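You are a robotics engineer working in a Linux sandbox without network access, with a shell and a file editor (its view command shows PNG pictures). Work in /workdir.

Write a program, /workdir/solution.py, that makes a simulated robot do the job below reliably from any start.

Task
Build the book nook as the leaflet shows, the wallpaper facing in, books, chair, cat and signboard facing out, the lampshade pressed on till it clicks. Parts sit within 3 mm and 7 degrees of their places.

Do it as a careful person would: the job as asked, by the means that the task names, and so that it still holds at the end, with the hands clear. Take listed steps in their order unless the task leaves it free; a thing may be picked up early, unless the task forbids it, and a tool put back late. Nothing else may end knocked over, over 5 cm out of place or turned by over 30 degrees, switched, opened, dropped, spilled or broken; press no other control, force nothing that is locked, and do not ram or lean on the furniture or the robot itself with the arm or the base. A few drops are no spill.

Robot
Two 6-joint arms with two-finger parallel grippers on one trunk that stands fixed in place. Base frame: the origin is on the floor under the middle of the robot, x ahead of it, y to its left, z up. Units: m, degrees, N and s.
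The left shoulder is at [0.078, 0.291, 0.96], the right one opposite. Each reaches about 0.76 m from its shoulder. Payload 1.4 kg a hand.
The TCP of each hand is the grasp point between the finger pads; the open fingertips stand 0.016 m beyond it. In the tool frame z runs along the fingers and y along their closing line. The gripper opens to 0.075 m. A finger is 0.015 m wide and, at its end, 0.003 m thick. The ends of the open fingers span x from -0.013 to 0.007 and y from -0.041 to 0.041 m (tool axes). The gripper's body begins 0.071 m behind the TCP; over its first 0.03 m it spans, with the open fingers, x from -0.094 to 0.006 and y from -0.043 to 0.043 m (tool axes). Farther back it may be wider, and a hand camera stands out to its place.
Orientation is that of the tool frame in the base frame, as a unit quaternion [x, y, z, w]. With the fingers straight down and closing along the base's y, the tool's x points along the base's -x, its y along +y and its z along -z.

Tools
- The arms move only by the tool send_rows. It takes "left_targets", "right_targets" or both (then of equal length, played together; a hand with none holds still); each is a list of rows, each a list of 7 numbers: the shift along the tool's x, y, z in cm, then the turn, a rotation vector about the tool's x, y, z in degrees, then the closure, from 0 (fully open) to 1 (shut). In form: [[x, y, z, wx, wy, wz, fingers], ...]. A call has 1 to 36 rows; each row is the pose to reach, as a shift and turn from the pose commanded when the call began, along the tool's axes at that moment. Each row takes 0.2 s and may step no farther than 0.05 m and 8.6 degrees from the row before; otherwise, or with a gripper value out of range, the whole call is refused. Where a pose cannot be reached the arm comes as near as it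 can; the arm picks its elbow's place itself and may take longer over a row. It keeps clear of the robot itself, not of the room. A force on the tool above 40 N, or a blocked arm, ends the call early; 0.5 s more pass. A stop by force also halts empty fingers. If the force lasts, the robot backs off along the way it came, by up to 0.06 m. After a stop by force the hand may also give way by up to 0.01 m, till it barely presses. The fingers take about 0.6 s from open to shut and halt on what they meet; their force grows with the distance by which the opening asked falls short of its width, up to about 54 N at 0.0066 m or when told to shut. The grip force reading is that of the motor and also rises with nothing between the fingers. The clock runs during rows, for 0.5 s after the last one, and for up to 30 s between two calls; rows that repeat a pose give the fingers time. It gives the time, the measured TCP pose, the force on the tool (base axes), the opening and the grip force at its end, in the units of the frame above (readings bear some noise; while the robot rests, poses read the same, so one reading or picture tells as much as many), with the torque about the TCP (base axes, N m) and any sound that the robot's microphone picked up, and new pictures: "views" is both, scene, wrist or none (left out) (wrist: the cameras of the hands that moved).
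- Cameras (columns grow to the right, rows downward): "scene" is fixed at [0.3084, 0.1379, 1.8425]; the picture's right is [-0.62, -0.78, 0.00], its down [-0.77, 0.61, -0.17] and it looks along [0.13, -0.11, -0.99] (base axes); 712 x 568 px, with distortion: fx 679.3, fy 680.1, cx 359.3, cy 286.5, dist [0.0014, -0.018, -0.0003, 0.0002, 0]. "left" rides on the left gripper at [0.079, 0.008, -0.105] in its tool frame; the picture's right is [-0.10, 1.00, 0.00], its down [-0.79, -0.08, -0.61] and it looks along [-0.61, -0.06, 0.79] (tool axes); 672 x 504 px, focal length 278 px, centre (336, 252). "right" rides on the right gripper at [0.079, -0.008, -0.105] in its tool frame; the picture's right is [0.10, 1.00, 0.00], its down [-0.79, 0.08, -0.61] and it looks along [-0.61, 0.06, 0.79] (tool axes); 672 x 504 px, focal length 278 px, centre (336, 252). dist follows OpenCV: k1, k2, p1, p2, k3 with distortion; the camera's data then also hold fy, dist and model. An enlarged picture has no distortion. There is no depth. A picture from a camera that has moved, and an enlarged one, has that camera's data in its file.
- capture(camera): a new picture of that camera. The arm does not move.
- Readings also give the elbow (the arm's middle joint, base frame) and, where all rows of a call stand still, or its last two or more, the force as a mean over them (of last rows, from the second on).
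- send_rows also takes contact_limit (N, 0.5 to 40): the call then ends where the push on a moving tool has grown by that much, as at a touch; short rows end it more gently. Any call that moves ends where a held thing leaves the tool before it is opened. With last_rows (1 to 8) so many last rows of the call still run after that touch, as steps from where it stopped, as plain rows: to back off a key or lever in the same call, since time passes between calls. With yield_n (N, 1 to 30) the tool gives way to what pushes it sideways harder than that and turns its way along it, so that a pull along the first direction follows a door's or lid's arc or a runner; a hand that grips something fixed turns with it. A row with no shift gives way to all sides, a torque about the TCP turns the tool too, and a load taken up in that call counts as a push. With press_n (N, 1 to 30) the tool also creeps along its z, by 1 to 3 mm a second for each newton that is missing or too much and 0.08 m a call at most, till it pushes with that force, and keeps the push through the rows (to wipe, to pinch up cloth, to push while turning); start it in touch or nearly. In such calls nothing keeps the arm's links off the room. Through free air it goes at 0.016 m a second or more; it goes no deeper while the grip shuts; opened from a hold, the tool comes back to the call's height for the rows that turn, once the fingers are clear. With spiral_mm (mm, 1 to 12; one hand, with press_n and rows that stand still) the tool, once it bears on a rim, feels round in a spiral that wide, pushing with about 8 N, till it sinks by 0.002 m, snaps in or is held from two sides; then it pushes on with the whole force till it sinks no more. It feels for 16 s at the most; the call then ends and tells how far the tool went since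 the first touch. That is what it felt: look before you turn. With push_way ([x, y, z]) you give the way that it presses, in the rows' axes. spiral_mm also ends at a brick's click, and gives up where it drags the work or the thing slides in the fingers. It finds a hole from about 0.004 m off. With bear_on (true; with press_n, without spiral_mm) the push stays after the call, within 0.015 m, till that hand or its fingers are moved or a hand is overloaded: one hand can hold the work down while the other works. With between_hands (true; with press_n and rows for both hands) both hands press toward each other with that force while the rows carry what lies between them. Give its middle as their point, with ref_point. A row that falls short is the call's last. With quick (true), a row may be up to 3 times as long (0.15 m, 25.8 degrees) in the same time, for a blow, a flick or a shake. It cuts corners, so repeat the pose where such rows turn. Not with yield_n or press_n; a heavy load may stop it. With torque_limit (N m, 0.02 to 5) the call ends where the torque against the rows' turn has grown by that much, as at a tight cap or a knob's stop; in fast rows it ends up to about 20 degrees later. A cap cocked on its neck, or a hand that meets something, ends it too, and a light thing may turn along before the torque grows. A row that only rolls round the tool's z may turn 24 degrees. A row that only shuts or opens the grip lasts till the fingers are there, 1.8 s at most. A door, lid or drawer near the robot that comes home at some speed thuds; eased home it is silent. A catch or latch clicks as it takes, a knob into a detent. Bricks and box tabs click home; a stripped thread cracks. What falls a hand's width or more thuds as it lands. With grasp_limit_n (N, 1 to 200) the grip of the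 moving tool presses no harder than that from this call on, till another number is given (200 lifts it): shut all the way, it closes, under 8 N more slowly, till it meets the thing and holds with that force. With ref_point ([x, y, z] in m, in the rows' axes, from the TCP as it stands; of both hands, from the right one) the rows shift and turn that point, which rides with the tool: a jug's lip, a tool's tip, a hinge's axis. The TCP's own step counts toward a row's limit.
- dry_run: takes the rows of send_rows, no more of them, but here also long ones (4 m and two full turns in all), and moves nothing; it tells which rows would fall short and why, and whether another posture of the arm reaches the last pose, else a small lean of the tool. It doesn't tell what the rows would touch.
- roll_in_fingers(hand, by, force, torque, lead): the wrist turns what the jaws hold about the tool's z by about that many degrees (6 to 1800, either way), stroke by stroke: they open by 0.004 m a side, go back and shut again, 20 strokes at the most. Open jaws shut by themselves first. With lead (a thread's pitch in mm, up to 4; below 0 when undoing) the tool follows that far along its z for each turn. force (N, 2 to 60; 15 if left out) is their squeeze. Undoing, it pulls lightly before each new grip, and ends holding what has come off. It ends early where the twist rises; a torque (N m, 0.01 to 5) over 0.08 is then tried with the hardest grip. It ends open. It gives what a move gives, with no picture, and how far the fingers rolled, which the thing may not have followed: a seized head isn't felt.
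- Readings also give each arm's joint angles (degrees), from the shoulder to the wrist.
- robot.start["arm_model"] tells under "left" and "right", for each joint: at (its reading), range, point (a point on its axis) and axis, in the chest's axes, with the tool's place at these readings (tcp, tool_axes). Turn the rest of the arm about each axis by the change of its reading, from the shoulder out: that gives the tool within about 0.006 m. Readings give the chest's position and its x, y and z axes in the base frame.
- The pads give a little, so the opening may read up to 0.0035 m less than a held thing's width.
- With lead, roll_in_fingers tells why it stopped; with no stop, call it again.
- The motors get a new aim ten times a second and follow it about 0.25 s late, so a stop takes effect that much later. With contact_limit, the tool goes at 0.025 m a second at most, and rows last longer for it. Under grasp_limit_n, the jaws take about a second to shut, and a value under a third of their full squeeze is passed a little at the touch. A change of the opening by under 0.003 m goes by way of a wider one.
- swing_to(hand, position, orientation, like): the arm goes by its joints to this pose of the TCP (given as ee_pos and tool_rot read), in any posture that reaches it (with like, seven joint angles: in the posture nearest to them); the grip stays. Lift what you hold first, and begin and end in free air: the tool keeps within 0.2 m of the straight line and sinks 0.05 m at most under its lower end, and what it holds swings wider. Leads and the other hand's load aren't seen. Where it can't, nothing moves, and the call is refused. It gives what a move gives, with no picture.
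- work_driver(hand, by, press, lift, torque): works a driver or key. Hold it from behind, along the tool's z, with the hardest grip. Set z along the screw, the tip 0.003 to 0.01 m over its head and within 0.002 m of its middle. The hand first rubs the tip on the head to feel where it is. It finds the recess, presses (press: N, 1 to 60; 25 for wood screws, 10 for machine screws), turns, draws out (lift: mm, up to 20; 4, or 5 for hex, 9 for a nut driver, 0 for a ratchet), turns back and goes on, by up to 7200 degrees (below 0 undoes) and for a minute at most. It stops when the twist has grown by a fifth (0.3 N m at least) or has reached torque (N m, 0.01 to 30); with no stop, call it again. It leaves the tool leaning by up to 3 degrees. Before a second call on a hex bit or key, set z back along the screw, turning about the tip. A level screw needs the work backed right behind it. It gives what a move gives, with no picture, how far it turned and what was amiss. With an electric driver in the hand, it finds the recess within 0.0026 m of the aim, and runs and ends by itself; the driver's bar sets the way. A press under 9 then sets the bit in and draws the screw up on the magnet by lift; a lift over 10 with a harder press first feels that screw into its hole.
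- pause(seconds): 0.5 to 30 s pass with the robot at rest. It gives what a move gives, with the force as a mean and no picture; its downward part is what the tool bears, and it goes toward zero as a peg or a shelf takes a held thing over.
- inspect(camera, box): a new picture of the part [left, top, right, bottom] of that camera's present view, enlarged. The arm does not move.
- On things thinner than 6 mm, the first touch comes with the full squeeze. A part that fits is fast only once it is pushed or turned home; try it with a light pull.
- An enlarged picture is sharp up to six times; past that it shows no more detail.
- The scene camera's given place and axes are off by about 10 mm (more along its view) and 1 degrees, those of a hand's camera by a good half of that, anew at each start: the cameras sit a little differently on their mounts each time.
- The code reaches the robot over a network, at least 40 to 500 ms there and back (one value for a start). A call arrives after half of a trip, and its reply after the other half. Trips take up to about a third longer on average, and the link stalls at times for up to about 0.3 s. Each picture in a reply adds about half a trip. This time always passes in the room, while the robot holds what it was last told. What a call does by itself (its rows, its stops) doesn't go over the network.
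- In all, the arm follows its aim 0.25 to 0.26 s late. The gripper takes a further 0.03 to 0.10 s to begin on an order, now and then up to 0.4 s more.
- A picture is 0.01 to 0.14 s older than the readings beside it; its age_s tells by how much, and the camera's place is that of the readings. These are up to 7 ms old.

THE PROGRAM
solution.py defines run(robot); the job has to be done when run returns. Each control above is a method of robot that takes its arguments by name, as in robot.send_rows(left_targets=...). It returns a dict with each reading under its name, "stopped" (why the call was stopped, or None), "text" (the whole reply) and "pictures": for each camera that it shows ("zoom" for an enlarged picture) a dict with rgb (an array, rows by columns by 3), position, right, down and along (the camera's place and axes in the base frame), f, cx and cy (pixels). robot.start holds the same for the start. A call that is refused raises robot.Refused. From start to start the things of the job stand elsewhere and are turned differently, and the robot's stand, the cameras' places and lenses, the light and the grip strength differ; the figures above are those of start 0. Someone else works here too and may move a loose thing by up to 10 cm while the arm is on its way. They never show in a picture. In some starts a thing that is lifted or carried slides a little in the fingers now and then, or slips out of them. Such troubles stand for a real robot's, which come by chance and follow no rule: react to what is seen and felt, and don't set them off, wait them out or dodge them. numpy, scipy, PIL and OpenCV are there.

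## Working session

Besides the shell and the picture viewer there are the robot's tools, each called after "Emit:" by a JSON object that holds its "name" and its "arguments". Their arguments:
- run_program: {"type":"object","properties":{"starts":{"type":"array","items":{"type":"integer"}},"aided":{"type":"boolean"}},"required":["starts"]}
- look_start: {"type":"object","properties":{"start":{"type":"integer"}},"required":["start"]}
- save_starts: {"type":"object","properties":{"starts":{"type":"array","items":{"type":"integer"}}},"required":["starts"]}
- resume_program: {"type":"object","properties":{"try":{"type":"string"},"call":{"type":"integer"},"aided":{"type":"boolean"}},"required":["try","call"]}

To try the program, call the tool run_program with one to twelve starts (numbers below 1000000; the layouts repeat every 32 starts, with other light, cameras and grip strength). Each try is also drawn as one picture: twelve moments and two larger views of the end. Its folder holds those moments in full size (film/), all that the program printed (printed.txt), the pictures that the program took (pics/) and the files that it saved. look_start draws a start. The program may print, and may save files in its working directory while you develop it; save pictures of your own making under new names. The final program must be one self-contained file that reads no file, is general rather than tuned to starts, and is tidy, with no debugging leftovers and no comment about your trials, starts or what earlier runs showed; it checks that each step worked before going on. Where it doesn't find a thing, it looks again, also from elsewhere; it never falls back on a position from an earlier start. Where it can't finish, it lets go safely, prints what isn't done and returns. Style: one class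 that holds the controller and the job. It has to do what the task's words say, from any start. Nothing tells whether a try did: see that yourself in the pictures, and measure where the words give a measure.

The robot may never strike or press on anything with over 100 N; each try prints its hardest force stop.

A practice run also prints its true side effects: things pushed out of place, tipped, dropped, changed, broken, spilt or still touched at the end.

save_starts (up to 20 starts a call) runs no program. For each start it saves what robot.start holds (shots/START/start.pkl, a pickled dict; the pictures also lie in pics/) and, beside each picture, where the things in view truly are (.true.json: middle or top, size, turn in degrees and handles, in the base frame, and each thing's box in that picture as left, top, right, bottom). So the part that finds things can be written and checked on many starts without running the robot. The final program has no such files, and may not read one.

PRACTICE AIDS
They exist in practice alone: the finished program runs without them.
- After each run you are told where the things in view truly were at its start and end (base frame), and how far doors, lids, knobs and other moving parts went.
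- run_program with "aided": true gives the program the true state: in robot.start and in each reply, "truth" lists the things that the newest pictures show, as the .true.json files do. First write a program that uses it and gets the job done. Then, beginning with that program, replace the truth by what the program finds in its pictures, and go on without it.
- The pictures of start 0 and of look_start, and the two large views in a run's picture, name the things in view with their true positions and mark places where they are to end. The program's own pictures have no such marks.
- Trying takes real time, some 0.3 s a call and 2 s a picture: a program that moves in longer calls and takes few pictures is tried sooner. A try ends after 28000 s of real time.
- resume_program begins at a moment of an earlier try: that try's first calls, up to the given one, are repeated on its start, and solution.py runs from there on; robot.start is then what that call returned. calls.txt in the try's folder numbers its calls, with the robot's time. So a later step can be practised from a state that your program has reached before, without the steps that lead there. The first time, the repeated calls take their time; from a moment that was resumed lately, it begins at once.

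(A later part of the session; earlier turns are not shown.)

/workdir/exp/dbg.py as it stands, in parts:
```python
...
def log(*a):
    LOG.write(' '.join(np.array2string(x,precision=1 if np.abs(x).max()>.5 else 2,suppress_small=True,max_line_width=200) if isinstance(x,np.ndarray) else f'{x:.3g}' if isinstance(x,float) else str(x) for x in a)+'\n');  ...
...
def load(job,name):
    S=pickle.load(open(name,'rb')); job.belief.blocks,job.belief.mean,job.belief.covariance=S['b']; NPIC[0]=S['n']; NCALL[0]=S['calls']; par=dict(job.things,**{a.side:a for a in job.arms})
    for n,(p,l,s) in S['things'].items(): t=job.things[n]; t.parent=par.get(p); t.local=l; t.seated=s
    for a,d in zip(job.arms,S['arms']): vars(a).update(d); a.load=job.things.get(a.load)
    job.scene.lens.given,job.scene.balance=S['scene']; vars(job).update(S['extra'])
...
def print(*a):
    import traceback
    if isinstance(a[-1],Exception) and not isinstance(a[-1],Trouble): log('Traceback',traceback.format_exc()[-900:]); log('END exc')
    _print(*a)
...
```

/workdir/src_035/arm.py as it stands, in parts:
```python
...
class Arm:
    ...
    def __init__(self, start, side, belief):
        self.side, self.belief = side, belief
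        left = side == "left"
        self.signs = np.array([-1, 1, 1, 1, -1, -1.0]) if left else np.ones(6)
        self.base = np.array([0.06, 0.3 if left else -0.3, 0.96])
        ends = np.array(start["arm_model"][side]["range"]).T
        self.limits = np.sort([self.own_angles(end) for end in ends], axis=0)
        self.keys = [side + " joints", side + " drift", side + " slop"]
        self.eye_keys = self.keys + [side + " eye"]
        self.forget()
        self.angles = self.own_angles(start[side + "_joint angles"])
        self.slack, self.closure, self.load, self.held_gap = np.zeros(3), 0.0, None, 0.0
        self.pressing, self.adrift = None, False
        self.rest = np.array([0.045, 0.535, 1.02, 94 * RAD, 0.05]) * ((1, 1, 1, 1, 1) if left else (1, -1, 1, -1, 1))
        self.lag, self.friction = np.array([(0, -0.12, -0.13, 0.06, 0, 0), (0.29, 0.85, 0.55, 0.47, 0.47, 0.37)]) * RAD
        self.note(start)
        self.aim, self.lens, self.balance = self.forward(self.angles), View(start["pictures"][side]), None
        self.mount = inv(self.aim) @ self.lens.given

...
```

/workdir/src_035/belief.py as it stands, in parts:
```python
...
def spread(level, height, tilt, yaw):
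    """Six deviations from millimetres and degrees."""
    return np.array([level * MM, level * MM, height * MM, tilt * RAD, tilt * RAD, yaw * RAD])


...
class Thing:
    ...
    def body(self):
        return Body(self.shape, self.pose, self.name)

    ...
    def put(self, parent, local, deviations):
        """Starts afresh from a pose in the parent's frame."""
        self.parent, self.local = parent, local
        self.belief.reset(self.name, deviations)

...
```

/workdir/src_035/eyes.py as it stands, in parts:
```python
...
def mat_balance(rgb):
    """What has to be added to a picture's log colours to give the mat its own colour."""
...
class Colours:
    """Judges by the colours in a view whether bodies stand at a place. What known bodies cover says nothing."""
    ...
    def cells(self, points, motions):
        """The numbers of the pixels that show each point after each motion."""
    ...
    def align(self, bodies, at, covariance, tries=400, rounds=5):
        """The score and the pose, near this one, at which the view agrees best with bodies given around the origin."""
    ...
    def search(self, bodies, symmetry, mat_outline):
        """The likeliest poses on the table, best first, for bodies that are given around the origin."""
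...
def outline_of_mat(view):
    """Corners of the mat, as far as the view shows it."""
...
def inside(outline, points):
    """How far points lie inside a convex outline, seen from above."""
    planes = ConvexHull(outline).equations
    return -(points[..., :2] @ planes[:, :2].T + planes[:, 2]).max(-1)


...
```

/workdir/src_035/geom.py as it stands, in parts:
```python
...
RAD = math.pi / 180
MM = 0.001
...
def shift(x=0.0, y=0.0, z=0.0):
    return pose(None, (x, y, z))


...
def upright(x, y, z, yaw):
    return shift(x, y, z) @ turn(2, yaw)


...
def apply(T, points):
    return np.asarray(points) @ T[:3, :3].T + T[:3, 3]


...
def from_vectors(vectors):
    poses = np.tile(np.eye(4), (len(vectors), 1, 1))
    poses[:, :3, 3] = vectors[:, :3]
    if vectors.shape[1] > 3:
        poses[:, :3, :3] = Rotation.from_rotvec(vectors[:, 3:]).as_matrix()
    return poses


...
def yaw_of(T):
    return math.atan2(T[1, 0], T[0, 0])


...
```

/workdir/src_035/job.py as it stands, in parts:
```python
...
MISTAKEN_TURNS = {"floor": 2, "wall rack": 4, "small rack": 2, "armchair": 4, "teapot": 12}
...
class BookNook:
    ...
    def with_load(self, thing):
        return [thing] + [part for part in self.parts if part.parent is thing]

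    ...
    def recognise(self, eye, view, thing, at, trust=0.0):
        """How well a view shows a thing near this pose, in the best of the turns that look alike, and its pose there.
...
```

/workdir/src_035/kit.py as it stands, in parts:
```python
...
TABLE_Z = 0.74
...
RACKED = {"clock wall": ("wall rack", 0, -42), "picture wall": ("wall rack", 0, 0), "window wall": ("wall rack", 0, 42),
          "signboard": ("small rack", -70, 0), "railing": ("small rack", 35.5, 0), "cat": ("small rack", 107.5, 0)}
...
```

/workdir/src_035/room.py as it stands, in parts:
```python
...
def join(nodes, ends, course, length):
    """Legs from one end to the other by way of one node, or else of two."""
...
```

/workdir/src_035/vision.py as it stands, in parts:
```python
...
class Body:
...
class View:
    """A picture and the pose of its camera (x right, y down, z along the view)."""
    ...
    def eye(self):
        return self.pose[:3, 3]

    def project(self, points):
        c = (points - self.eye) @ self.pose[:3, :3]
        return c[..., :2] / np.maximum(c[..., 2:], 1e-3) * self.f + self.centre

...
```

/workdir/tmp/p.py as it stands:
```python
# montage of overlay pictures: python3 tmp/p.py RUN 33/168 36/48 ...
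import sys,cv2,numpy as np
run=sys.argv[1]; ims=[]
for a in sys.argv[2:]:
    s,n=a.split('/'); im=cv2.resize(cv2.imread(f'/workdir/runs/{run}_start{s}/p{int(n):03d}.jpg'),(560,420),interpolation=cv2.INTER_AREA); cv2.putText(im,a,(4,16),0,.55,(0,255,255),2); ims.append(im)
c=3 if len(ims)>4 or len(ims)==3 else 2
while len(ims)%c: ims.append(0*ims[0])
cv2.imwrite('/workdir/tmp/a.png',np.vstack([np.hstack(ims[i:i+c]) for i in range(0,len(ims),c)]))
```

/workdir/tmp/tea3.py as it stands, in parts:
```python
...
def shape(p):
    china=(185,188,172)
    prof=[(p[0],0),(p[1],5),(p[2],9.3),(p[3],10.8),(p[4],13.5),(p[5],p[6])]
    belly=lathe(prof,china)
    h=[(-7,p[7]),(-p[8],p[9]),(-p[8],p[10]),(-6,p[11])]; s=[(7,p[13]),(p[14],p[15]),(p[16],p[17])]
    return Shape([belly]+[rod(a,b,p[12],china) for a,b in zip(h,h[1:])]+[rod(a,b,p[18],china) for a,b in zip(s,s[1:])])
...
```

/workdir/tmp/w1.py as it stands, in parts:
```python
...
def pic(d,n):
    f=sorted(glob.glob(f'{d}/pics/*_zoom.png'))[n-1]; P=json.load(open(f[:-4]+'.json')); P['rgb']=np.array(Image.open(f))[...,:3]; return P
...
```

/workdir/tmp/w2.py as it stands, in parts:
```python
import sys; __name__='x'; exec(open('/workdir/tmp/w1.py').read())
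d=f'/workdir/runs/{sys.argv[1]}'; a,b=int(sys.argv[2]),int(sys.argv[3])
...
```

View /workdir/tmp/a.png

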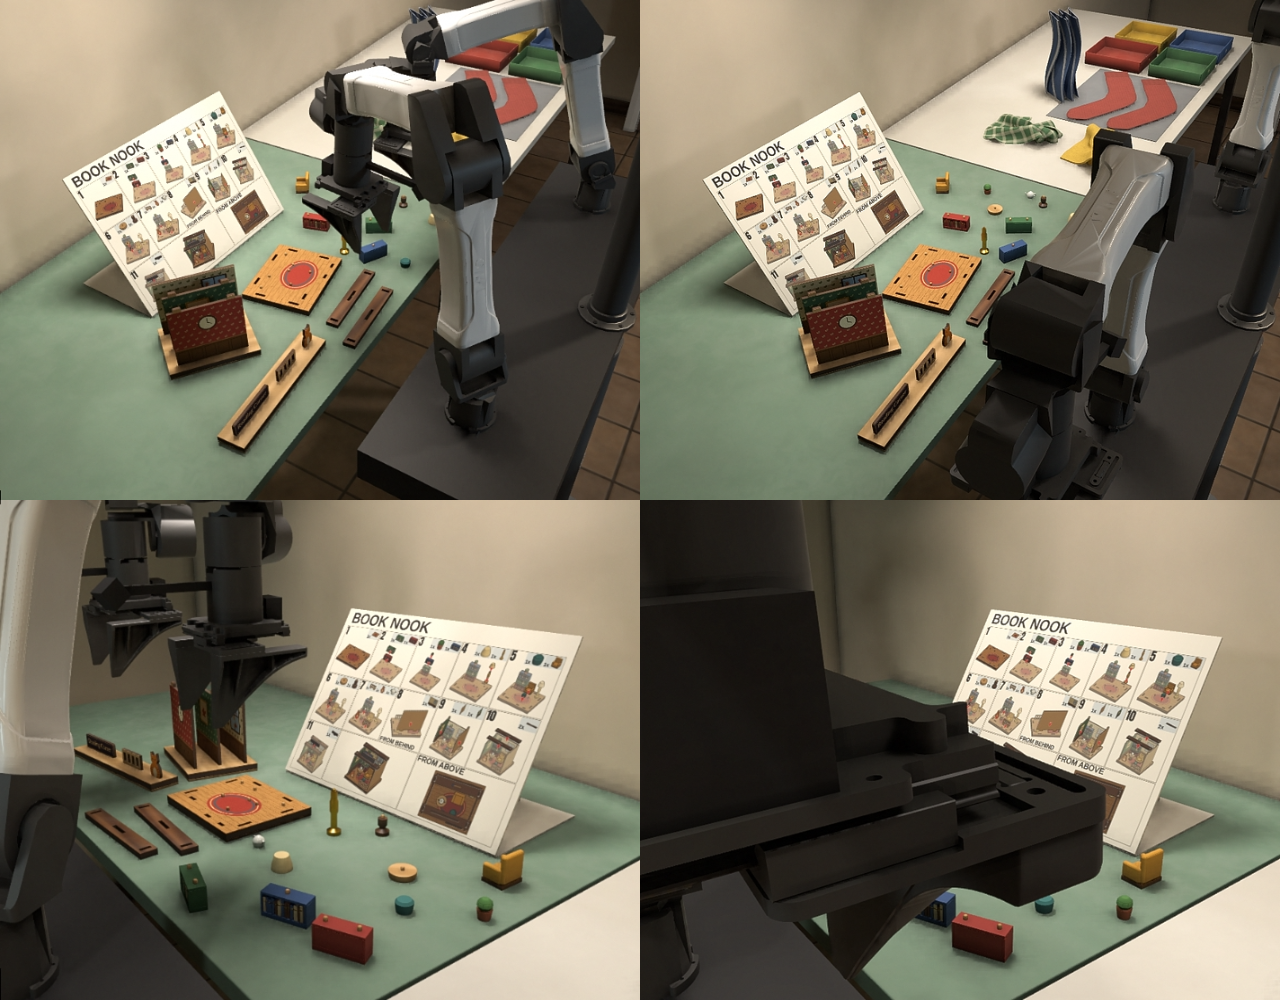

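```bash
cd /workdir && python3 - <<'E'
import glob,re
for d in sorted(glob.glob('runs/0[23]*_start*/log.txt')):
    on=False; eye=None; out=[]
    for l in open(d):
        s=l.strip()
        if s.startswith('>'): on=s.startswith('> explore') and '[]' not in s
        if on and s.startswith('> explore'): out.append(s[10:45])
        if on and s.startswith('recognise'): out.append(s[10:].split('[')[0])
    if out: print(d[5:16],' | '.join(out)[:700])
E
sed -n 1,60p runs/036_start14/log.txt | cut -c1-160 | head -30; grep -n "snap" -B12 -A12 runs/036_start19/log.txt | cut -c1-200 | head -60
```

```text
024_start33 ['floor'] t894 c440 cpu23
027_start37 ['blue shelf', 'green shelf', 'red  | blue shelf 0.586  | blue shelf 0.497  | green shelf 0.419  | lampshade 0.721  | lampshade 0.598  | pot plant 0.395  | pot plant 0.437  | pot plant 0.335  | blue shelf 0.511  | lampshade 0.538  | lampshade 0.515  | lampshade 0.714  | pot plant 0.878  | pot plant 0.812  | pot plant 0.41  | blue shelf 0.455  | blue shelf 0.362  | blue shelf 0.681  | green shelf 0.557  | green shelf 0.48  | green shelf 0.556  | lampshade 0.771  | lampshade 0.691  | lampshade 0.754  | green shelf 0.455  | red shelf 0.439  | lampshade 0.539  | lampshade 0.493  | lampshade 0.401  | blue shelf 0.78  | blue shelf 0.704  | blue shelf 0.601  | green shelf 0.577  | green shelf 0.547
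031_start66 ['blue shelf', 'green shelf', 'red  | blue shelf 0.459  | blue shelf 0.481  | blue shelf 0.463  | blue shelf 0.358  | pot plant 0.442  | pot plant 0.492  | pot plant 0.557  | blue shelf 0.494  | blue shelf 0.626  | blue shelf 0.645  | green shelf 0.394  | green shelf 0.259  | red shelf 0.255  | blue shelf 0.414  | green shelf 0.35  | green shelf 0.341  | green shelf 0.386  | pot plant 0.51  | pot plant 0.45  | pot plant 0.475  | pot plant 0.392  | blue shelf 0.394  | blue shelf 0.431  | blue shelf 0.276  | blue shelf 0.27  | pot plant 0.394  | pot plant 0.543  | pot plant 0.385  | pot plant 0.4  | blue shelf 0.562  | blue shelf 0.608  | blue shelf 0.65  | blue shelf 0.547  | pot plant 0.671 
031_start74 ['armchair', 'blue shelf', 'green s | blue shelf 0.284  | green shelf 0.251  | green shelf 0.33  | green shelf 0.371  | red shelf 0.224  | red shelf 0.299  | table disc 0.496  | table disc 0.396  | table disc 0.483  | table disc 0.487  | lampshade 0.531  | lampshade 0.537  | lampshade 0.419  | lampshade 0.507  | table leg 0.596  | table leg 0.483  | table leg 0.5  | table leg 0.627  | red shelf 0.268  | table disc 0.588  | table disc 0.709  | table disc 0.682  | table disc 0.518  | lampshade 0.539  | lampshade 0.555  | lampshade 0.347  | table leg 0.568  | table leg 0.518  | table leg 0.639  | table leg 0.716  | blue shelf 0.352  | blue shelf 0.305  | blue shelf 0.366  | blue shelf 0.661  | 
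036_start20 ['front beam', 'lampshade', 'footst | lampshade 0.591  | lampshade 0.573  | lampshade 0.579  | lampshade 0.596  | front beam 1.32  | lampshade 1.52  | footstool 1.43  | ['lampshade'] t469 c244 cpu47 | lampshade 0.255  | lampshade 0.244  | lampshade 0.528  | lampshade 0.522  | lampshade 0.565  | lampshade 0.559  | lampshade 0.472  | lampshade 0.525  | lampshade 0.363  | lampshade 0.579  | lampshade 0.567  | lampshade 0.593  | lampshade 0.55  | lampshade 0.417  | lampshade 0.455  | lampshade 0.437  | lampshade 0.506  | lampshade 0.305  | lampshade 0.227  | lampshade 0.241  | lampshade 0.182  | ['lampshade'] t547 c291 cpu50 | lampshade 0.767  | lampshade 0.658  | lampshade 0.849  | lampshade 0.
> survey t13 c4 cpu1
      fit p2 s floor 0.24 n494 d [  9.3   9.9 -13.1   0.6  -1.4  -1. ] sd [ 6.4 14.7 17.7  1.   1.   3.7] 0.1s
      fit p2 s floor 0.26 n493 d [-10.2   5.  -10.5  -0.7  -0.    0.3] sd [ 6.4 14.5 17.4  0.9  1.   3.7] 0.1s
    recognise floor 0.664 [522.9  22.4 755.    0.7]
      fit p3 s floor 0.06 n492 d [-0.4  5.4  2.2 -0.5 -0.1 -1. ] sd [ 5.4 19.6 18.4  0.9  1.   3.7] 0.1s
      fit p3 s floor 0.07 n494 d [-3.1 -5.6 -2.2  0.3  0.6 -5.3] sd [ 5.4 19.2 18.   0.8  0.9  3.7] 0.1s
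    recognise floor 0.319 [514.4 218.  755.  171.7]
      fit p4 s floor 0.10 n459 d [  5.5  -1.5 -14.3   0.2   1.    1.3] sd [21.2  5.5 18.   0.9  0.8  3.7] 0.1s
      fit p4 s floor 0.10 n457 d [-30.8   2.9 -29.7  -0.1  -0.6  -0.6] sd [20.8  5.5 17.5  0.9  0.8  3.7] 0.1s
    recognise floor 0.316 [540.6 308.2 755.   84.2]
      fit p5 s floor 0.11 n493 d [-26.9   3.1 -23.4  -0.1  -0.3   0.1] sd [15.4  6.1 15.7  0.9  0.8  3.7] 0.1s
      fit p5 s floor 0.10 n491 d [ 19.5  -2.8 -15.4   0.2   1.1  -1.6] sd [15.3  6.1 15.6  0.9  0.8  3.7] 0.1s
    recognise floor 0.38 [506.9 137.2 755.  -88.9]
      fit p6 s wall rack 0.29 n510 d [ 35.1 -12.8 -36.7   0.4   0.6  -3. ] sd [16.7  6.1 15.8  0.9  0.7  3.8] 0.1s
      fit p6 s wall rack 0.14 n393 d [ -0.4 -13.5  -9.3  -0.2   0.1   3.2] sd [ 6.1 16.6 15.6  0.7  0.9  3.8] 0.1s
      fit p6 s wall rack 0.25 n496 d [-38.3  13.7 -44.8  -0.7  -0.4  -3.6] sd [16.5  6.1 15.5  0.9  0.7  3.8] 0.1s
      fit p6 s wall rack 0.11 n399 d [ 5.4 -0.7 -6.7 -0.2 -0.3 -1.4] sd [ 6.1 16.3 15.3  0.7  0.9  3.8] 0.1s
    recognise wall rack 0.488 [536.5 206.4 755.  -92.8]
      fit p7 s wall rack 0.17 n389 d [-6.2 15.2 10.6  0.5  0.4  0.4] sd [ 5.4 15.7 15.   0.7  0.9  3.8] 0.1s
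      fit p7 s wall rack 0.25 n470 d [-17.3  -3.6  -7.4  -0.2  -1.2  -2.5] sd [15.6  5.3 14.9  0.9  0.7  3.8] 0.1s
      fit p7 s wall rack 0.16 n407 d [  2.9 -16.   20.    0.2  -0.7   7.6] sd [ 5.3 15.6 14.8  0.7  0.9  3.8] 0.1s
      fit p7 s wall rack 0.20 n494 d [ 34.1   5.  -25.9  -1.1   0.9  -1.6] sd [15.5  5.3 14.7  0.9  0.7  3.8] 0.1s
    recognise wall rack 0.472 [ 427.8  201.5  755.  -101.5]
      fit p8 s wall rack 0.22 n423 d [-12.7  -5.7  10.6   0.   -0.3   4.2] sd [17.3  5.8 14.9  0.9  0.7  3.8] 0.1s
      fit p8 s wall rack 0.10 n384 d [16.1 -2.  -7.6  0.2  0.5 -0.5] sd [ 5.8 17.2 14.8  0.6  0.9  3.8] 0.1s
      fit p8 s wall rack 0.21 n399 d [-2.5  0.7 -7.9 -0.4 -0.1  5.1] sd [17.1  5.8 14.7  0.9  0.6  3.8] 0.1s
      fit p8 s wall rack 0.04 n402 d [ 3.8 -3.3 -0.9  0.2  0.2  1.2] sd [ 5.8 17.  14.6  0.6  0.9  3.8] 0.1s
    recognise wall rack 0.507 [ 543.8  276.2  755.  -104.5]
      fit p9 s wall rack 0.17 n503 d [-2.3 -1.9 -2.3  0.5 -0.1  0.7] sd [11.2  5.6 13.5  0.8  0.7  3.8] 0.1s
      fit p9 s wall rack 0.11 n403 d [ 7.9 15.  14.2 -0.4  0.6 -3.8] sd [ 5.6 11.2 13.5  0.7  0.8  3.8] 0.1s
307-      fit p103 r floor 0.93 n491 d [-0.4  0.8  2.7  0.4  0.1 -0.1] sd [2.2 1.9 2.1 0.3 0.2 0.3] 0.1s
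308-      fit p103 r lamp stand 0.97 n125 d [-0.   -0.03 -0.13  0.08  0.01 -0.  ] sd [0.31 0.31 0.27 0.25 0.29 0.13] 0.0s
309-      fit p103 r lampshade 0.90 n115 d [ 0.5  0.2 -0.3  0.1  0.2  0. ] sd [0.9 0.4 0.4 0.4 0.4 1.3] 0.0s
310-    look p103 lampshade before [ 2.9 -0.1 19.   3.5  0.9 -0.2] after [ 3.2 -0.5 16.1  3.1  0.9 -0.1] 
311-      fit p104 r floor 0.92 n517 d [-0.1   0.06  0.41  0.1   0.07 -0.05] sd [0.8 0.7 0.7 0.1 0.1 0.2] 0.1s
312-      fit p104 r lamp stand 0.96 n151 d [ 0.37  0.15 -0.25  0.06 -0.06  0.03] sd [0.27 0.25 0.23 0.2  0.24 0.11] 0.0s
313-      fit p104 r lampshade 0.87 n114 d [ 0.9  0.3 -0.3 -0.3  0.2  0.2] sd [0.9 0.4 0.3 0.4 0.4 1.2] 0.0s
314-    look p104 lampshade before [-1.6 -0.1  9.2  1.7  0.9  0.2] after [-1.5 -0.2  8.9  1.5  0.7  0.4] 
315-      fit p105 r floor 0.93 n519 d [ 0.11  0.    0.21  0.04 -0.07 -0.08] sd [1.1 0.9 0.9 0.1 0.1 0.3] 0.1s
316-      fit p105 r lamp stand 0.95 n144 d [ 0.23  0.09  0.02 -0.15  0.26  0.04] sd [0.26 0.25 0.24 0.17 0.2  0.13] 0.0s
317-      fit p105 r lampshade 0.89 n115 d [ 0.6  0.2 -0.3 -0.1  0.  -0. ] sd [0.8 0.3 0.3 0.3 0.3 1.1] 0.0s
318-    look p105 lampshade before [-1.6  1.4  3.8  0.3  0.2 -0. ] after [-1.6  1.2  3.4  0.2  0.2 -0. ] 
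319:      call 254 stopped in row 9 (right hand): the arm was blocked; the commanded pose is now the measured one ['heard: snap', 'stopped in row 9 (right hand): the arm was blocked; the commanded pos
320-!! TROUBLE the right arm stopped: stopped in row 9 (right hand): the arm was blocked; the commanded pose is now the measured one t481 c254 p105
321-> review t482 c255 cpu47
322-  > explore [] t494 c259 cpu47
323-> mount lampshade gap 24.5 in hand [ -8.7   0.1 -18.6  -6.7  40.9 -16.8] t494 c259 cpu47
324-      fit p107 r floor 0.77 n498 d [-0.8  1.2  2.   0.2  0.2 -0.4] sd [2.2 1.9 2.2 0.3 0.2 0.3] 0.1s
325-      fit p107 r floor 0.77 n502 d [-0.9  1.1  2.   0.3  0.2 -0.7] sd [4.6 4.4 2.2 0.3 0.2 2. ] 0.1s
326-      fit p107 r floor 0.77 n499 d [-0.9  1.1  2.   0.3  0.2 -0.7] sd [20.1 20.1  2.2  0.3  0.2  6. ] 0.1s
327-      fit p107 r lamp stand 0.26 n115 d [-0.3   0.17  0.05 -0.19 -0.24 -0.08] sd [0.28 0.29 0.27 0.16 0.18 0.15] 0.0s
328-      fit p107 r lamp stand 0.26 n115 d [ 0.1 -0.4  0.2 -1.5 -0.  -0.1] sd [0.6 0.6 0.3 2.5 0.3 0.5] 0.0s
329-      fit p107 r lampshade 0.85 n116 d [-0.28 -0.14 -0.09  0.06 -0.14 -0.09] sd [0.8 0.3 0.3 0.3 0.3 1.1] 0.0s
330-    look p107 lampshade before [ 1.  -0.8 22.4  3.4  1.  -0.3] after [ 1.2 -1.4 20.4  3.3  0.8 -0. ] 
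331-      fit p108 r floor 0.77 n510 d [ 0.7  0.1  0.4  0.  -0.  -0.1] sd [1.  0.7 0.7 0.1 0.1 0.2] 0.1s
```

```bash
cd /workdir && python3 tmp/p.py 036 14/2 14/3 14/6 14/10 && grep -E "recognise|>|TROUBLE" runs/036_start14/log.txt | cut -c1-100 | head -70; python3 - <<'E'
import cv2,glob,numpy as np
a=cv2.imread('/workdir/tmp/a.png'); b=cv2.imread(sorted(glob.glob('/workdir/runs/036_start14/pics/*zoom*.png'))[0])
cv2.imwrite('/workdir/tmp/a.png',np.hstack([cv2.resize(a,None,fx=.7,fy=.7),cv2.resize(b,(740,588))]))
E
```

```text
> survey t13 c4 cpu1
    recognise floor 0.664 [522.9  22.4 755.    0.7]
    recognise floor 0.319 [514.4 218.  755.  171.7]
    recognise floor 0.316 [540.6 308.2 755.   84.2]
    recognise floor 0.38 [506.9 137.2 755.  -88.9]
    recognise wall rack 0.488 [536.5 206.4 755.  -92.8]
    recognise wall rack 0.472 [ 427.8  201.5  755.  -101.5]
    recognise wall rack 0.507 [ 543.8  276.2  755.  -104.5]
    recognise wall rack 0.312 [386.4 -16.8 755.  -79.6]
    recognise leaflet 1.44 [686.6 -60.8 740.  -79.9]
    recognise small rack 1.58 [379.8 283.1 755.  -91.7]
    recognise back beam 1.57 [353.9  18.9 740.   85.2]
    recognise front beam 1.59 [401.7   7.3 740.   89.7]
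    recognise armchair 0.866 [ 462.1  -35.2  740.  -178.3]
    recognise armchair 0.643 [ 513.4  -33.6  740.  -178.4]
    recognise armchair 0.636 [ 481.7  -34.6  740.  -178.4]
    recognise armchair 0.668 [569.4 -28.7 740.  -88.5]
    recognise blue shelf 1.48 [ 550.5 -313.4  740.   -51.9]
    recognise green shelf 1.48 [ 464.9 -146.8  740.    49.5]
    recognise red shelf 1.39 [ 477.  -352.9  740.    69.7]
    recognise table disc 1.49 [ 472.  -241.7  740.     0.2]
    recognise lampshade 0.466 [611.7 385.1 740.    0. ]
    recognise lampshade 0.531 [603.7 367.4 740.    0. ]
    recognise lampshade 0.461 [619.8 403.3 740.    0. ]
    recognise lampshade 0.45 [576.7 432.5 740.    0. ]
    recognise teapot 1.46 [ 518.3 -241.9  740.  -132.6]
    recognise footstool 1.51 [ 339.1 -205.8  740.     0.1]
    recognise pot plant 1.56 [ 599.  -238.9  740.    -0.1]
    recognise lamp stand 1.39 [ 379.9 -114.   740.     0. ]
    recognise table leg 1.43 [ 348.7 -363.9  740.    -0.1]
> survey t13 c34 cpu14
    recognise floor 0.66 [522.   24.5 755.    1.9]
    recognise floor 0.67 [516.1 224.4 755.   65.7]
    recognise floor 0.372 [506.8 126.4 755.  -89.1]
    recognise wall rack 1.58 [ 523.   214.8  755.  -114.3]
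    recognise leaflet 1.37 [693.8 -42.  740.  -79. ]
    recognise small rack 1.58 [371.3 278.2 755.  -91.4]
    recognise back beam 1.59 [396.1   3.8 740.   90. ]
    recognise front beam 1.58 [347.4  16.4 740.   85.3]
    recognise armchair 0.877 [454.4 -35.5 740.   92.2]
    recognise armchair 0.639 [ 519.2  -36.4  740.  -178.1]
    recognise armchair 0.677 [451.9  35.6 740.   93. ]
    recognise armchair 0.766 [556.6 -38.3 740.  -88.6]
    recognise blue shelf 1.5 [ 548.9 -318.2  740.   -51.6]
    recognise green shelf 1.47 [ 461.6 -149.6  740.    49.4]
    recognise red shelf 1.52 [ 474.8 -357.3  740.    69.9]
    recognise table disc 1.48 [ 469.3 -244.6  740.     0.1]
    recognise lampshade 1.51 [ 403.9 -255.4  740.     0. ]
    recognise teapot 1.52 [ 516.2 -244.5  740.  -132.9]
    recognise footstool 1.55 [ 335.  -208.4  740.     0. ]
    recognise pot plant 1.57 [ 597.7 -241.1  740.     0. ]
    recognise lamp stand 1.4 [ 376.3 -115.9  740.     0. ]
    recognise table leg 1.48 [ 345.5 -367.3  740.    -0. ]
> survey t13 c57 cpu24
    recognise floor 0.688 [521.6  24.5 755.    1.7]
    recognise floor 0.649 [516.4 224.5 755.   65.6]
    recognise floor 0.384 [506.9 130.3 755.  -88.8]
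    recognise floor 0.242 [558.6 297.3 755.  -13.6]
    recognise wall rack 1.59 [ 522.9  214.8  755.  -114.3]
    recognise leaflet 1.36 [693.8 -43.2 740.  -79.1]
    recognise small rack 1.58 [371.7 274.3 755.  -91.6]
    recognise back beam 1.57 [347.5  13.  740.   85.2]
    recognise front beam 1.59 [396.5   1.  740.   89.9]
    recognise armchair 0.874 [454.8 -38.8 740.   92. ]
    recognise armchair 1.56 [ 525.4 -119.6  740.   178.8]
    recognise blue shelf 1.5 [ 549.1 -322.2  740.   -51.7]
    recognise green shelf 1.49 [ 462.  -152.8  740.    49.2]
    recognise red shelf 1.52 [ 474.7 -360.8  740.    69.8]
    recognise table disc 1.5 [ 469.5 -247.7  740.    -0.1]
    recognise lampshade 1.5 [ 404.  -258.3  740.     0.1]
```

View /workdir/tmp/a.png

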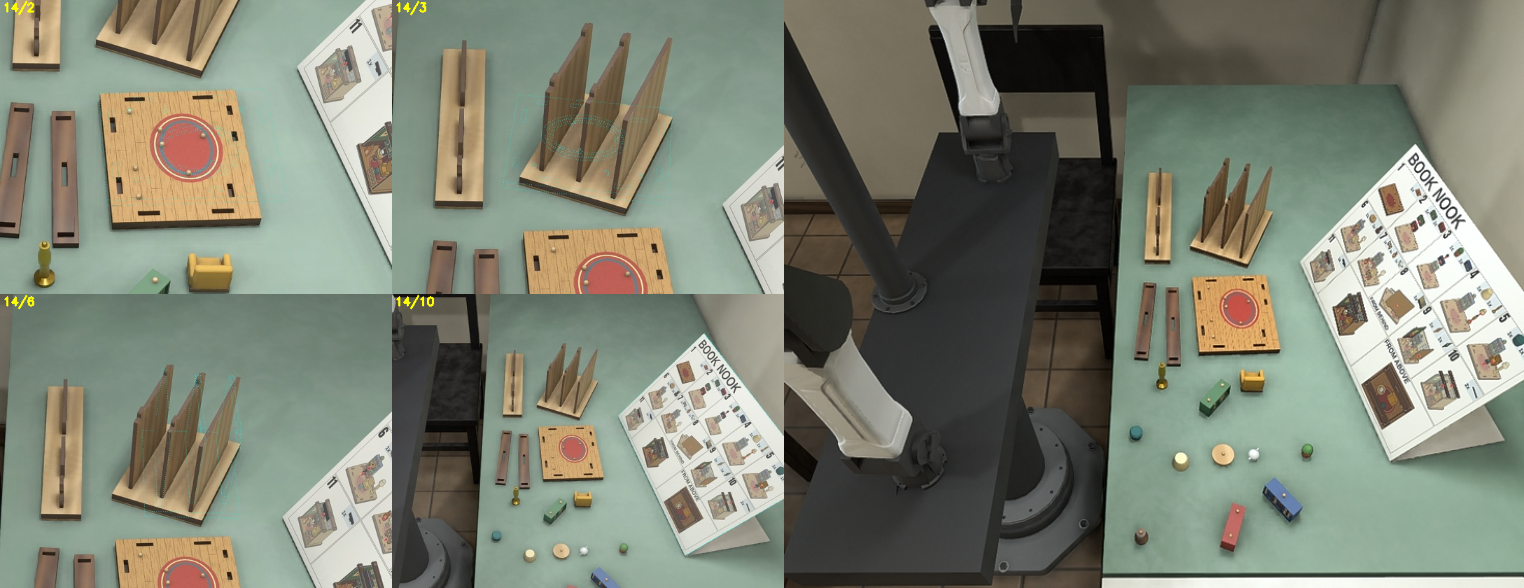

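```bash
cd /workdir && cat > tmp/w3.py <<'E'
import sys; __name__='x'; exec(open('/workdir/tmp/w1.py').read())
class FR(Fake): Refused=KeyError
def xyz(T): return np.r_[T[:3,3]*1e3,yaw_of(T)/RAD]
d='/workdir/runs/036_start14'
r=FR(32); P=json.load(open(d+'/pics/000_scene.json')); P['rgb']=np.array(Image.open(d+'/pics/000_scene.png'))[...,:3]; r.start['pictures']['scene']=P
job=BookNook(r); whole=pic(d,1); job.scene.balance=mat_balance(whole['rgb']); V=View(whole,job.scene.camera,job.scene.balance); job.mat=outline_of_mat(V)
print(job.scene.balance)
for name,(rack,x,y) in RACKED.items(): job.things[name].put(job.things[rack], shift(x * MM, y * MM), spread(0.4, 0.2, 0.5, 0.3))
for name,n,true in (('floor',2,(.522,.0224,.755,90*RAD)),('wall rack',6,(.530,.215,.755,-114.3*RAD))):
    t=job.things[name]; group=[Body(one.shape, np.eye(4) if one is t else one.relative) for one in job.with_load(t)]
    C=Colours(V,[]); t0=time.time(); S=C.search(group,1,job.mat); print(time.time()-t0,[(round(s,2),xyz(a).round()) for s,a in S])
    print('true',C.align(group,upright(*true),np.diag(spread(8,.01,.01,3)**2)))
    for c in (4,24):
        MISTAKEN_TURNS[name]=c; t0=time.time(); m,at=job.recognise(job.scene,View(pic(d,n),job.scene.camera,job.scene.balance),t,S[0][1]); print(c,m,xyz(at),time.time()-t0)
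E
python3 tmp/w3.py
```

```text
[-0.07 -0.06 -0.15]
0.5455813407897949 [(np.float64(0.42), array([516.,  22., 755.,   2.])), (np.float64(0.27), array([514., 221., 755., 173.])), (np.float64(0.27), array([541., 318., 755.,  83.])), (np.float64(0.26), array([508., 131., 755., -89.]))]
true (np.float64(0.6753499798303346), array([[-0.03, -1.  , -0.  ,  0.51],
       [ 1.  , -0.03,  0.  ,  0.01],
       [-0.  , -0.  ,  1.  ,  0.75],
       [ 0.  ,  0.  ,  0.  ,  1.  ]]))
4 1.5588967178973194 [509.71   9.26 755.    91.8 ] 0.586035966873169
24 1.566747076436409 [509.7    9.27 755.    91.78] 3.7853548526763916
0.5462782382965088 [(np.float64(0.44), array([532., 211., 755.,  91.])), (np.float64(0.36), array([429., 191., 755., 171.])), (np.float64(0.24), array([544., 282., 755.,  70.])), (np.float64(0.22), array([382., -16., 755., 100.]))]
true (np.float64(0.6469783952958277), array([[-0.41,  0.91, -0.  ,  0.52],
       [-0.91, -0.41,  0.  ,  0.22],
       [ 0.  ,  0.  ,  1.  ,  0.76],
       [ 0.  ,  0.  ,  0.  ,  1.  ]]))
4 0.5573322022430107 [539.28 208.1  755.   -95.29] 0.5813210010528564
24 1.5815330869062265 [ 522.92  214.81  755.   -114.29] 3.692230224609375
```

```bash
cd /workdir && cat >> tmp/w3.py <<'E'
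for name,true in (('floor',(.5097,.0093,.755,91.8*RAD)),('wall rack',(.523,.215,.755,-114.3*RAD))):
    t=job.things[name]; bodies=[Body(one.shape, np.eye(4) if one is t else one.relative) for one in job.with_load(t)]; self=C
    points = np.concatenate([apply(body.pose, body.shape.points) for body in bodies])
    size, z = np.ptp(points, axis=0)[:2], TABLE_Z - points[:, 2].min()
    pitch = 1.5 * MM + 0.05 * size.min()
    places = np.stack(np.meshgrid(np.arange(0.2, 0.85, pitch), np.arange(-0.65, 0.8, pitch), z), -1).reshape(-1, 3)
    places = places[self.view.inside(self.view.project(places)) & (inside(job.mat, places) > 4 * MM + 0.2 * size.min())]
    core = [(x, y, points[:, 2].mean()) for x, y in itertools.product(np.linspace(-0.24, 0.24, 4) * size.min(), repeat=2)]
    filled = (self.open * (1 - self.mat)).ravel()[self.cells(core, from_vectors(places))].mean(1)
    k=np.argmin(np.linalg.norm(places-true[:3],axis=1)); print(filled[k])
    places=places[filled>=.3]; middle=places.mean(0); print(middle)
    for yaw in np.arange(0,360,10)*RAD:
        there = [Body(body.shape, upright(*middle, yaw) @ body.pose) for body in bodies]
        o=[]
        for c in (50,150):
            scores = self.scores(there, from_vectors(places - middle), c)[0]; k=np.argmax(scores); o+=[round(float(scores[k]),2),(places[k,:2]*1e3).round()]
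        print(round(yaw/RAD),*o)
E
python3 tmp/w3.py | tail -76 | paste - - 
```

```text
1.0	[0.6  0.12 0.76]
0 0.57 [523.  21.] 0.44 [515.  30.]	10 0.35 [506.  13.] 0.41 [515.  13.]
20 0.48 [515.  13.] 0.4 [506.  21.]	30 0.29 [506.  21.] 0.38 [498.  21.]
40 0.4 [523.   4.] 0.4 [506.   4.]	50 0.41 [523.  13.] 0.38 [498.  13.]
60 0.45 [515.   4.] 0.38 [515.  21.]	70 0.39 [515.  13.] 0.42 [506.  13.]
80 0.56 [515.  13.] 0.47 [515.  13.]	90 0.54 [515.  13.] 0.55 [515.  13.]
100 0.54 [515.  13.] 0.51 [506.   4.]	110 0.47 [506.  -4.] 0.47 [515.   4.]
120 0.46 [506.   4.] 0.39 [506.   4.]	130 0.39 [515.   4.] 0.38 [515.  13.]
140 0.44 [523.   4.] 0.41 [515.  -4.]	150 0.43 [532.  13.] 0.38 [523.  13.]
160 0.46 [523.  13.] 0.4 [515.   4.]	170 0.44 [515.   4.] 0.43 [515.  13.]
180 0.55 [523.  21.] 0.38 [515.  -4.]	190 0.4 [506.  -4.] 0.42 [515.   4.]
200 0.41 [515.  13.] 0.37 [515.   4.]	210 0.32 [506.  21.] 0.36 [515.   4.]
220 0.43 [523.   4.] 0.39 [523.   4.]	230 0.47 [523.  13.] 0.37 [532.  13.]
240 0.37 [532.   4.] 0.43 [532.  13.]	250 0.46 [532.  21.] 0.4 [523.  13.]
260 0.52 [515.  13.] 0.45 [523.  13.]	270 0.51 [515.  13.] 0.48 [515.  13.]
280 0.52 [515.  13.] 0.43 [506.  13.]	290 0.38 [515.  13.] 0.46 [523.  13.]
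300 0.33 [506.   4.] 0.38 [523.  21.]	310 0.37 [515.  13.] 0.37 [515.  21.]
320 0.38 [523.   4.] 0.39 [515.  21.]	330 0.4 [515.  13.] 0.37 [523.  21.]
340 0.41 [523.  13.] 0.38 [515.  21.]	350 0.42 [523.   4.] 0.39 [515.  13.]
0.96572995	[0.6  0.15 0.76]
0 0.16 [733.  47.] 0.15 [530. 235.]	10 0.18 [560. 212.] 0.16 [545. 257.]
20 0.18 [545. 272.] 0.16 [545. 205.]	30 0.2 [545. 257.] 0.18 [515. 235.]
40 0.22 [545. 212.] 0.21 [515. 227.]	50 0.29 [523. 212.] 0.26 [530. 220.]
60 0.39 [523. 212.] 0.37 [523. 220.]	70 0.43 [523. 220.] 0.4 [523. 220.]
80 0.39 [515. 212.] 0.39 [515. 212.]	90 0.43 [538. 235.] 0.43 [530. 227.]
100 0.45 [508. 205.] 0.41 [523. 212.]	110 0.44 [515. 205.] 0.42 [515. 212.]
120 0.51 [523. 212.] 0.42 [523. 220.]	130 0.45 [515. 212.] 0.37 [523. 197.]
140 0.45 [515. 205.] 0.4 [523. 190.]	150 0.49 [515. 205.] 0.46 [530. 190.]
160 0.5 [530. 197.] 0.49 [515. 197.]	170 0.41 [538. 220.] 0.45 [530. 190.]
180 0.48 [515. 227.] 0.41 [530. 205.]	190 0.48 [530. 197.] 0.42 [523. 205.]
200 0.4 [538. 212.] 0.46 [515. 205.]	210 0.44 [530. 205.] 0.44 [523. 205.]
220 0.47 [530. 212.] 0.42 [538. 205.]	230 0.4 [500. 205.] 0.45 [508. 212.]
240 0.49 [523. 220.] 0.56 [523. 212.]	250 0.49 [523. 212.] 0.46 [523. 212.]
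260 0.32 [515. 220.] 0.32 [515. 205.]	270 0.34 [508. 235.] 0.25 [508. 227.]
280 0.23 [523. 227.] 0.22 [530. 227.]	290 0.18 [530. 220.] 0.19 [538. 220.]
300 0.21 [500. 235.] 0.19 [508. 227.]	310 0.21 [523. 220.] 0.16 [523. 212.]
320 0.2 [508. 265.] 0.17 [515. 212.]	330 0.19 [485. 220.] 0.16 [508. 212.]
340 0.22 [508. 212.] 0.14 [508. 205.]	350 0.18 [493. 220.] 0.15 [530. 212.]
```

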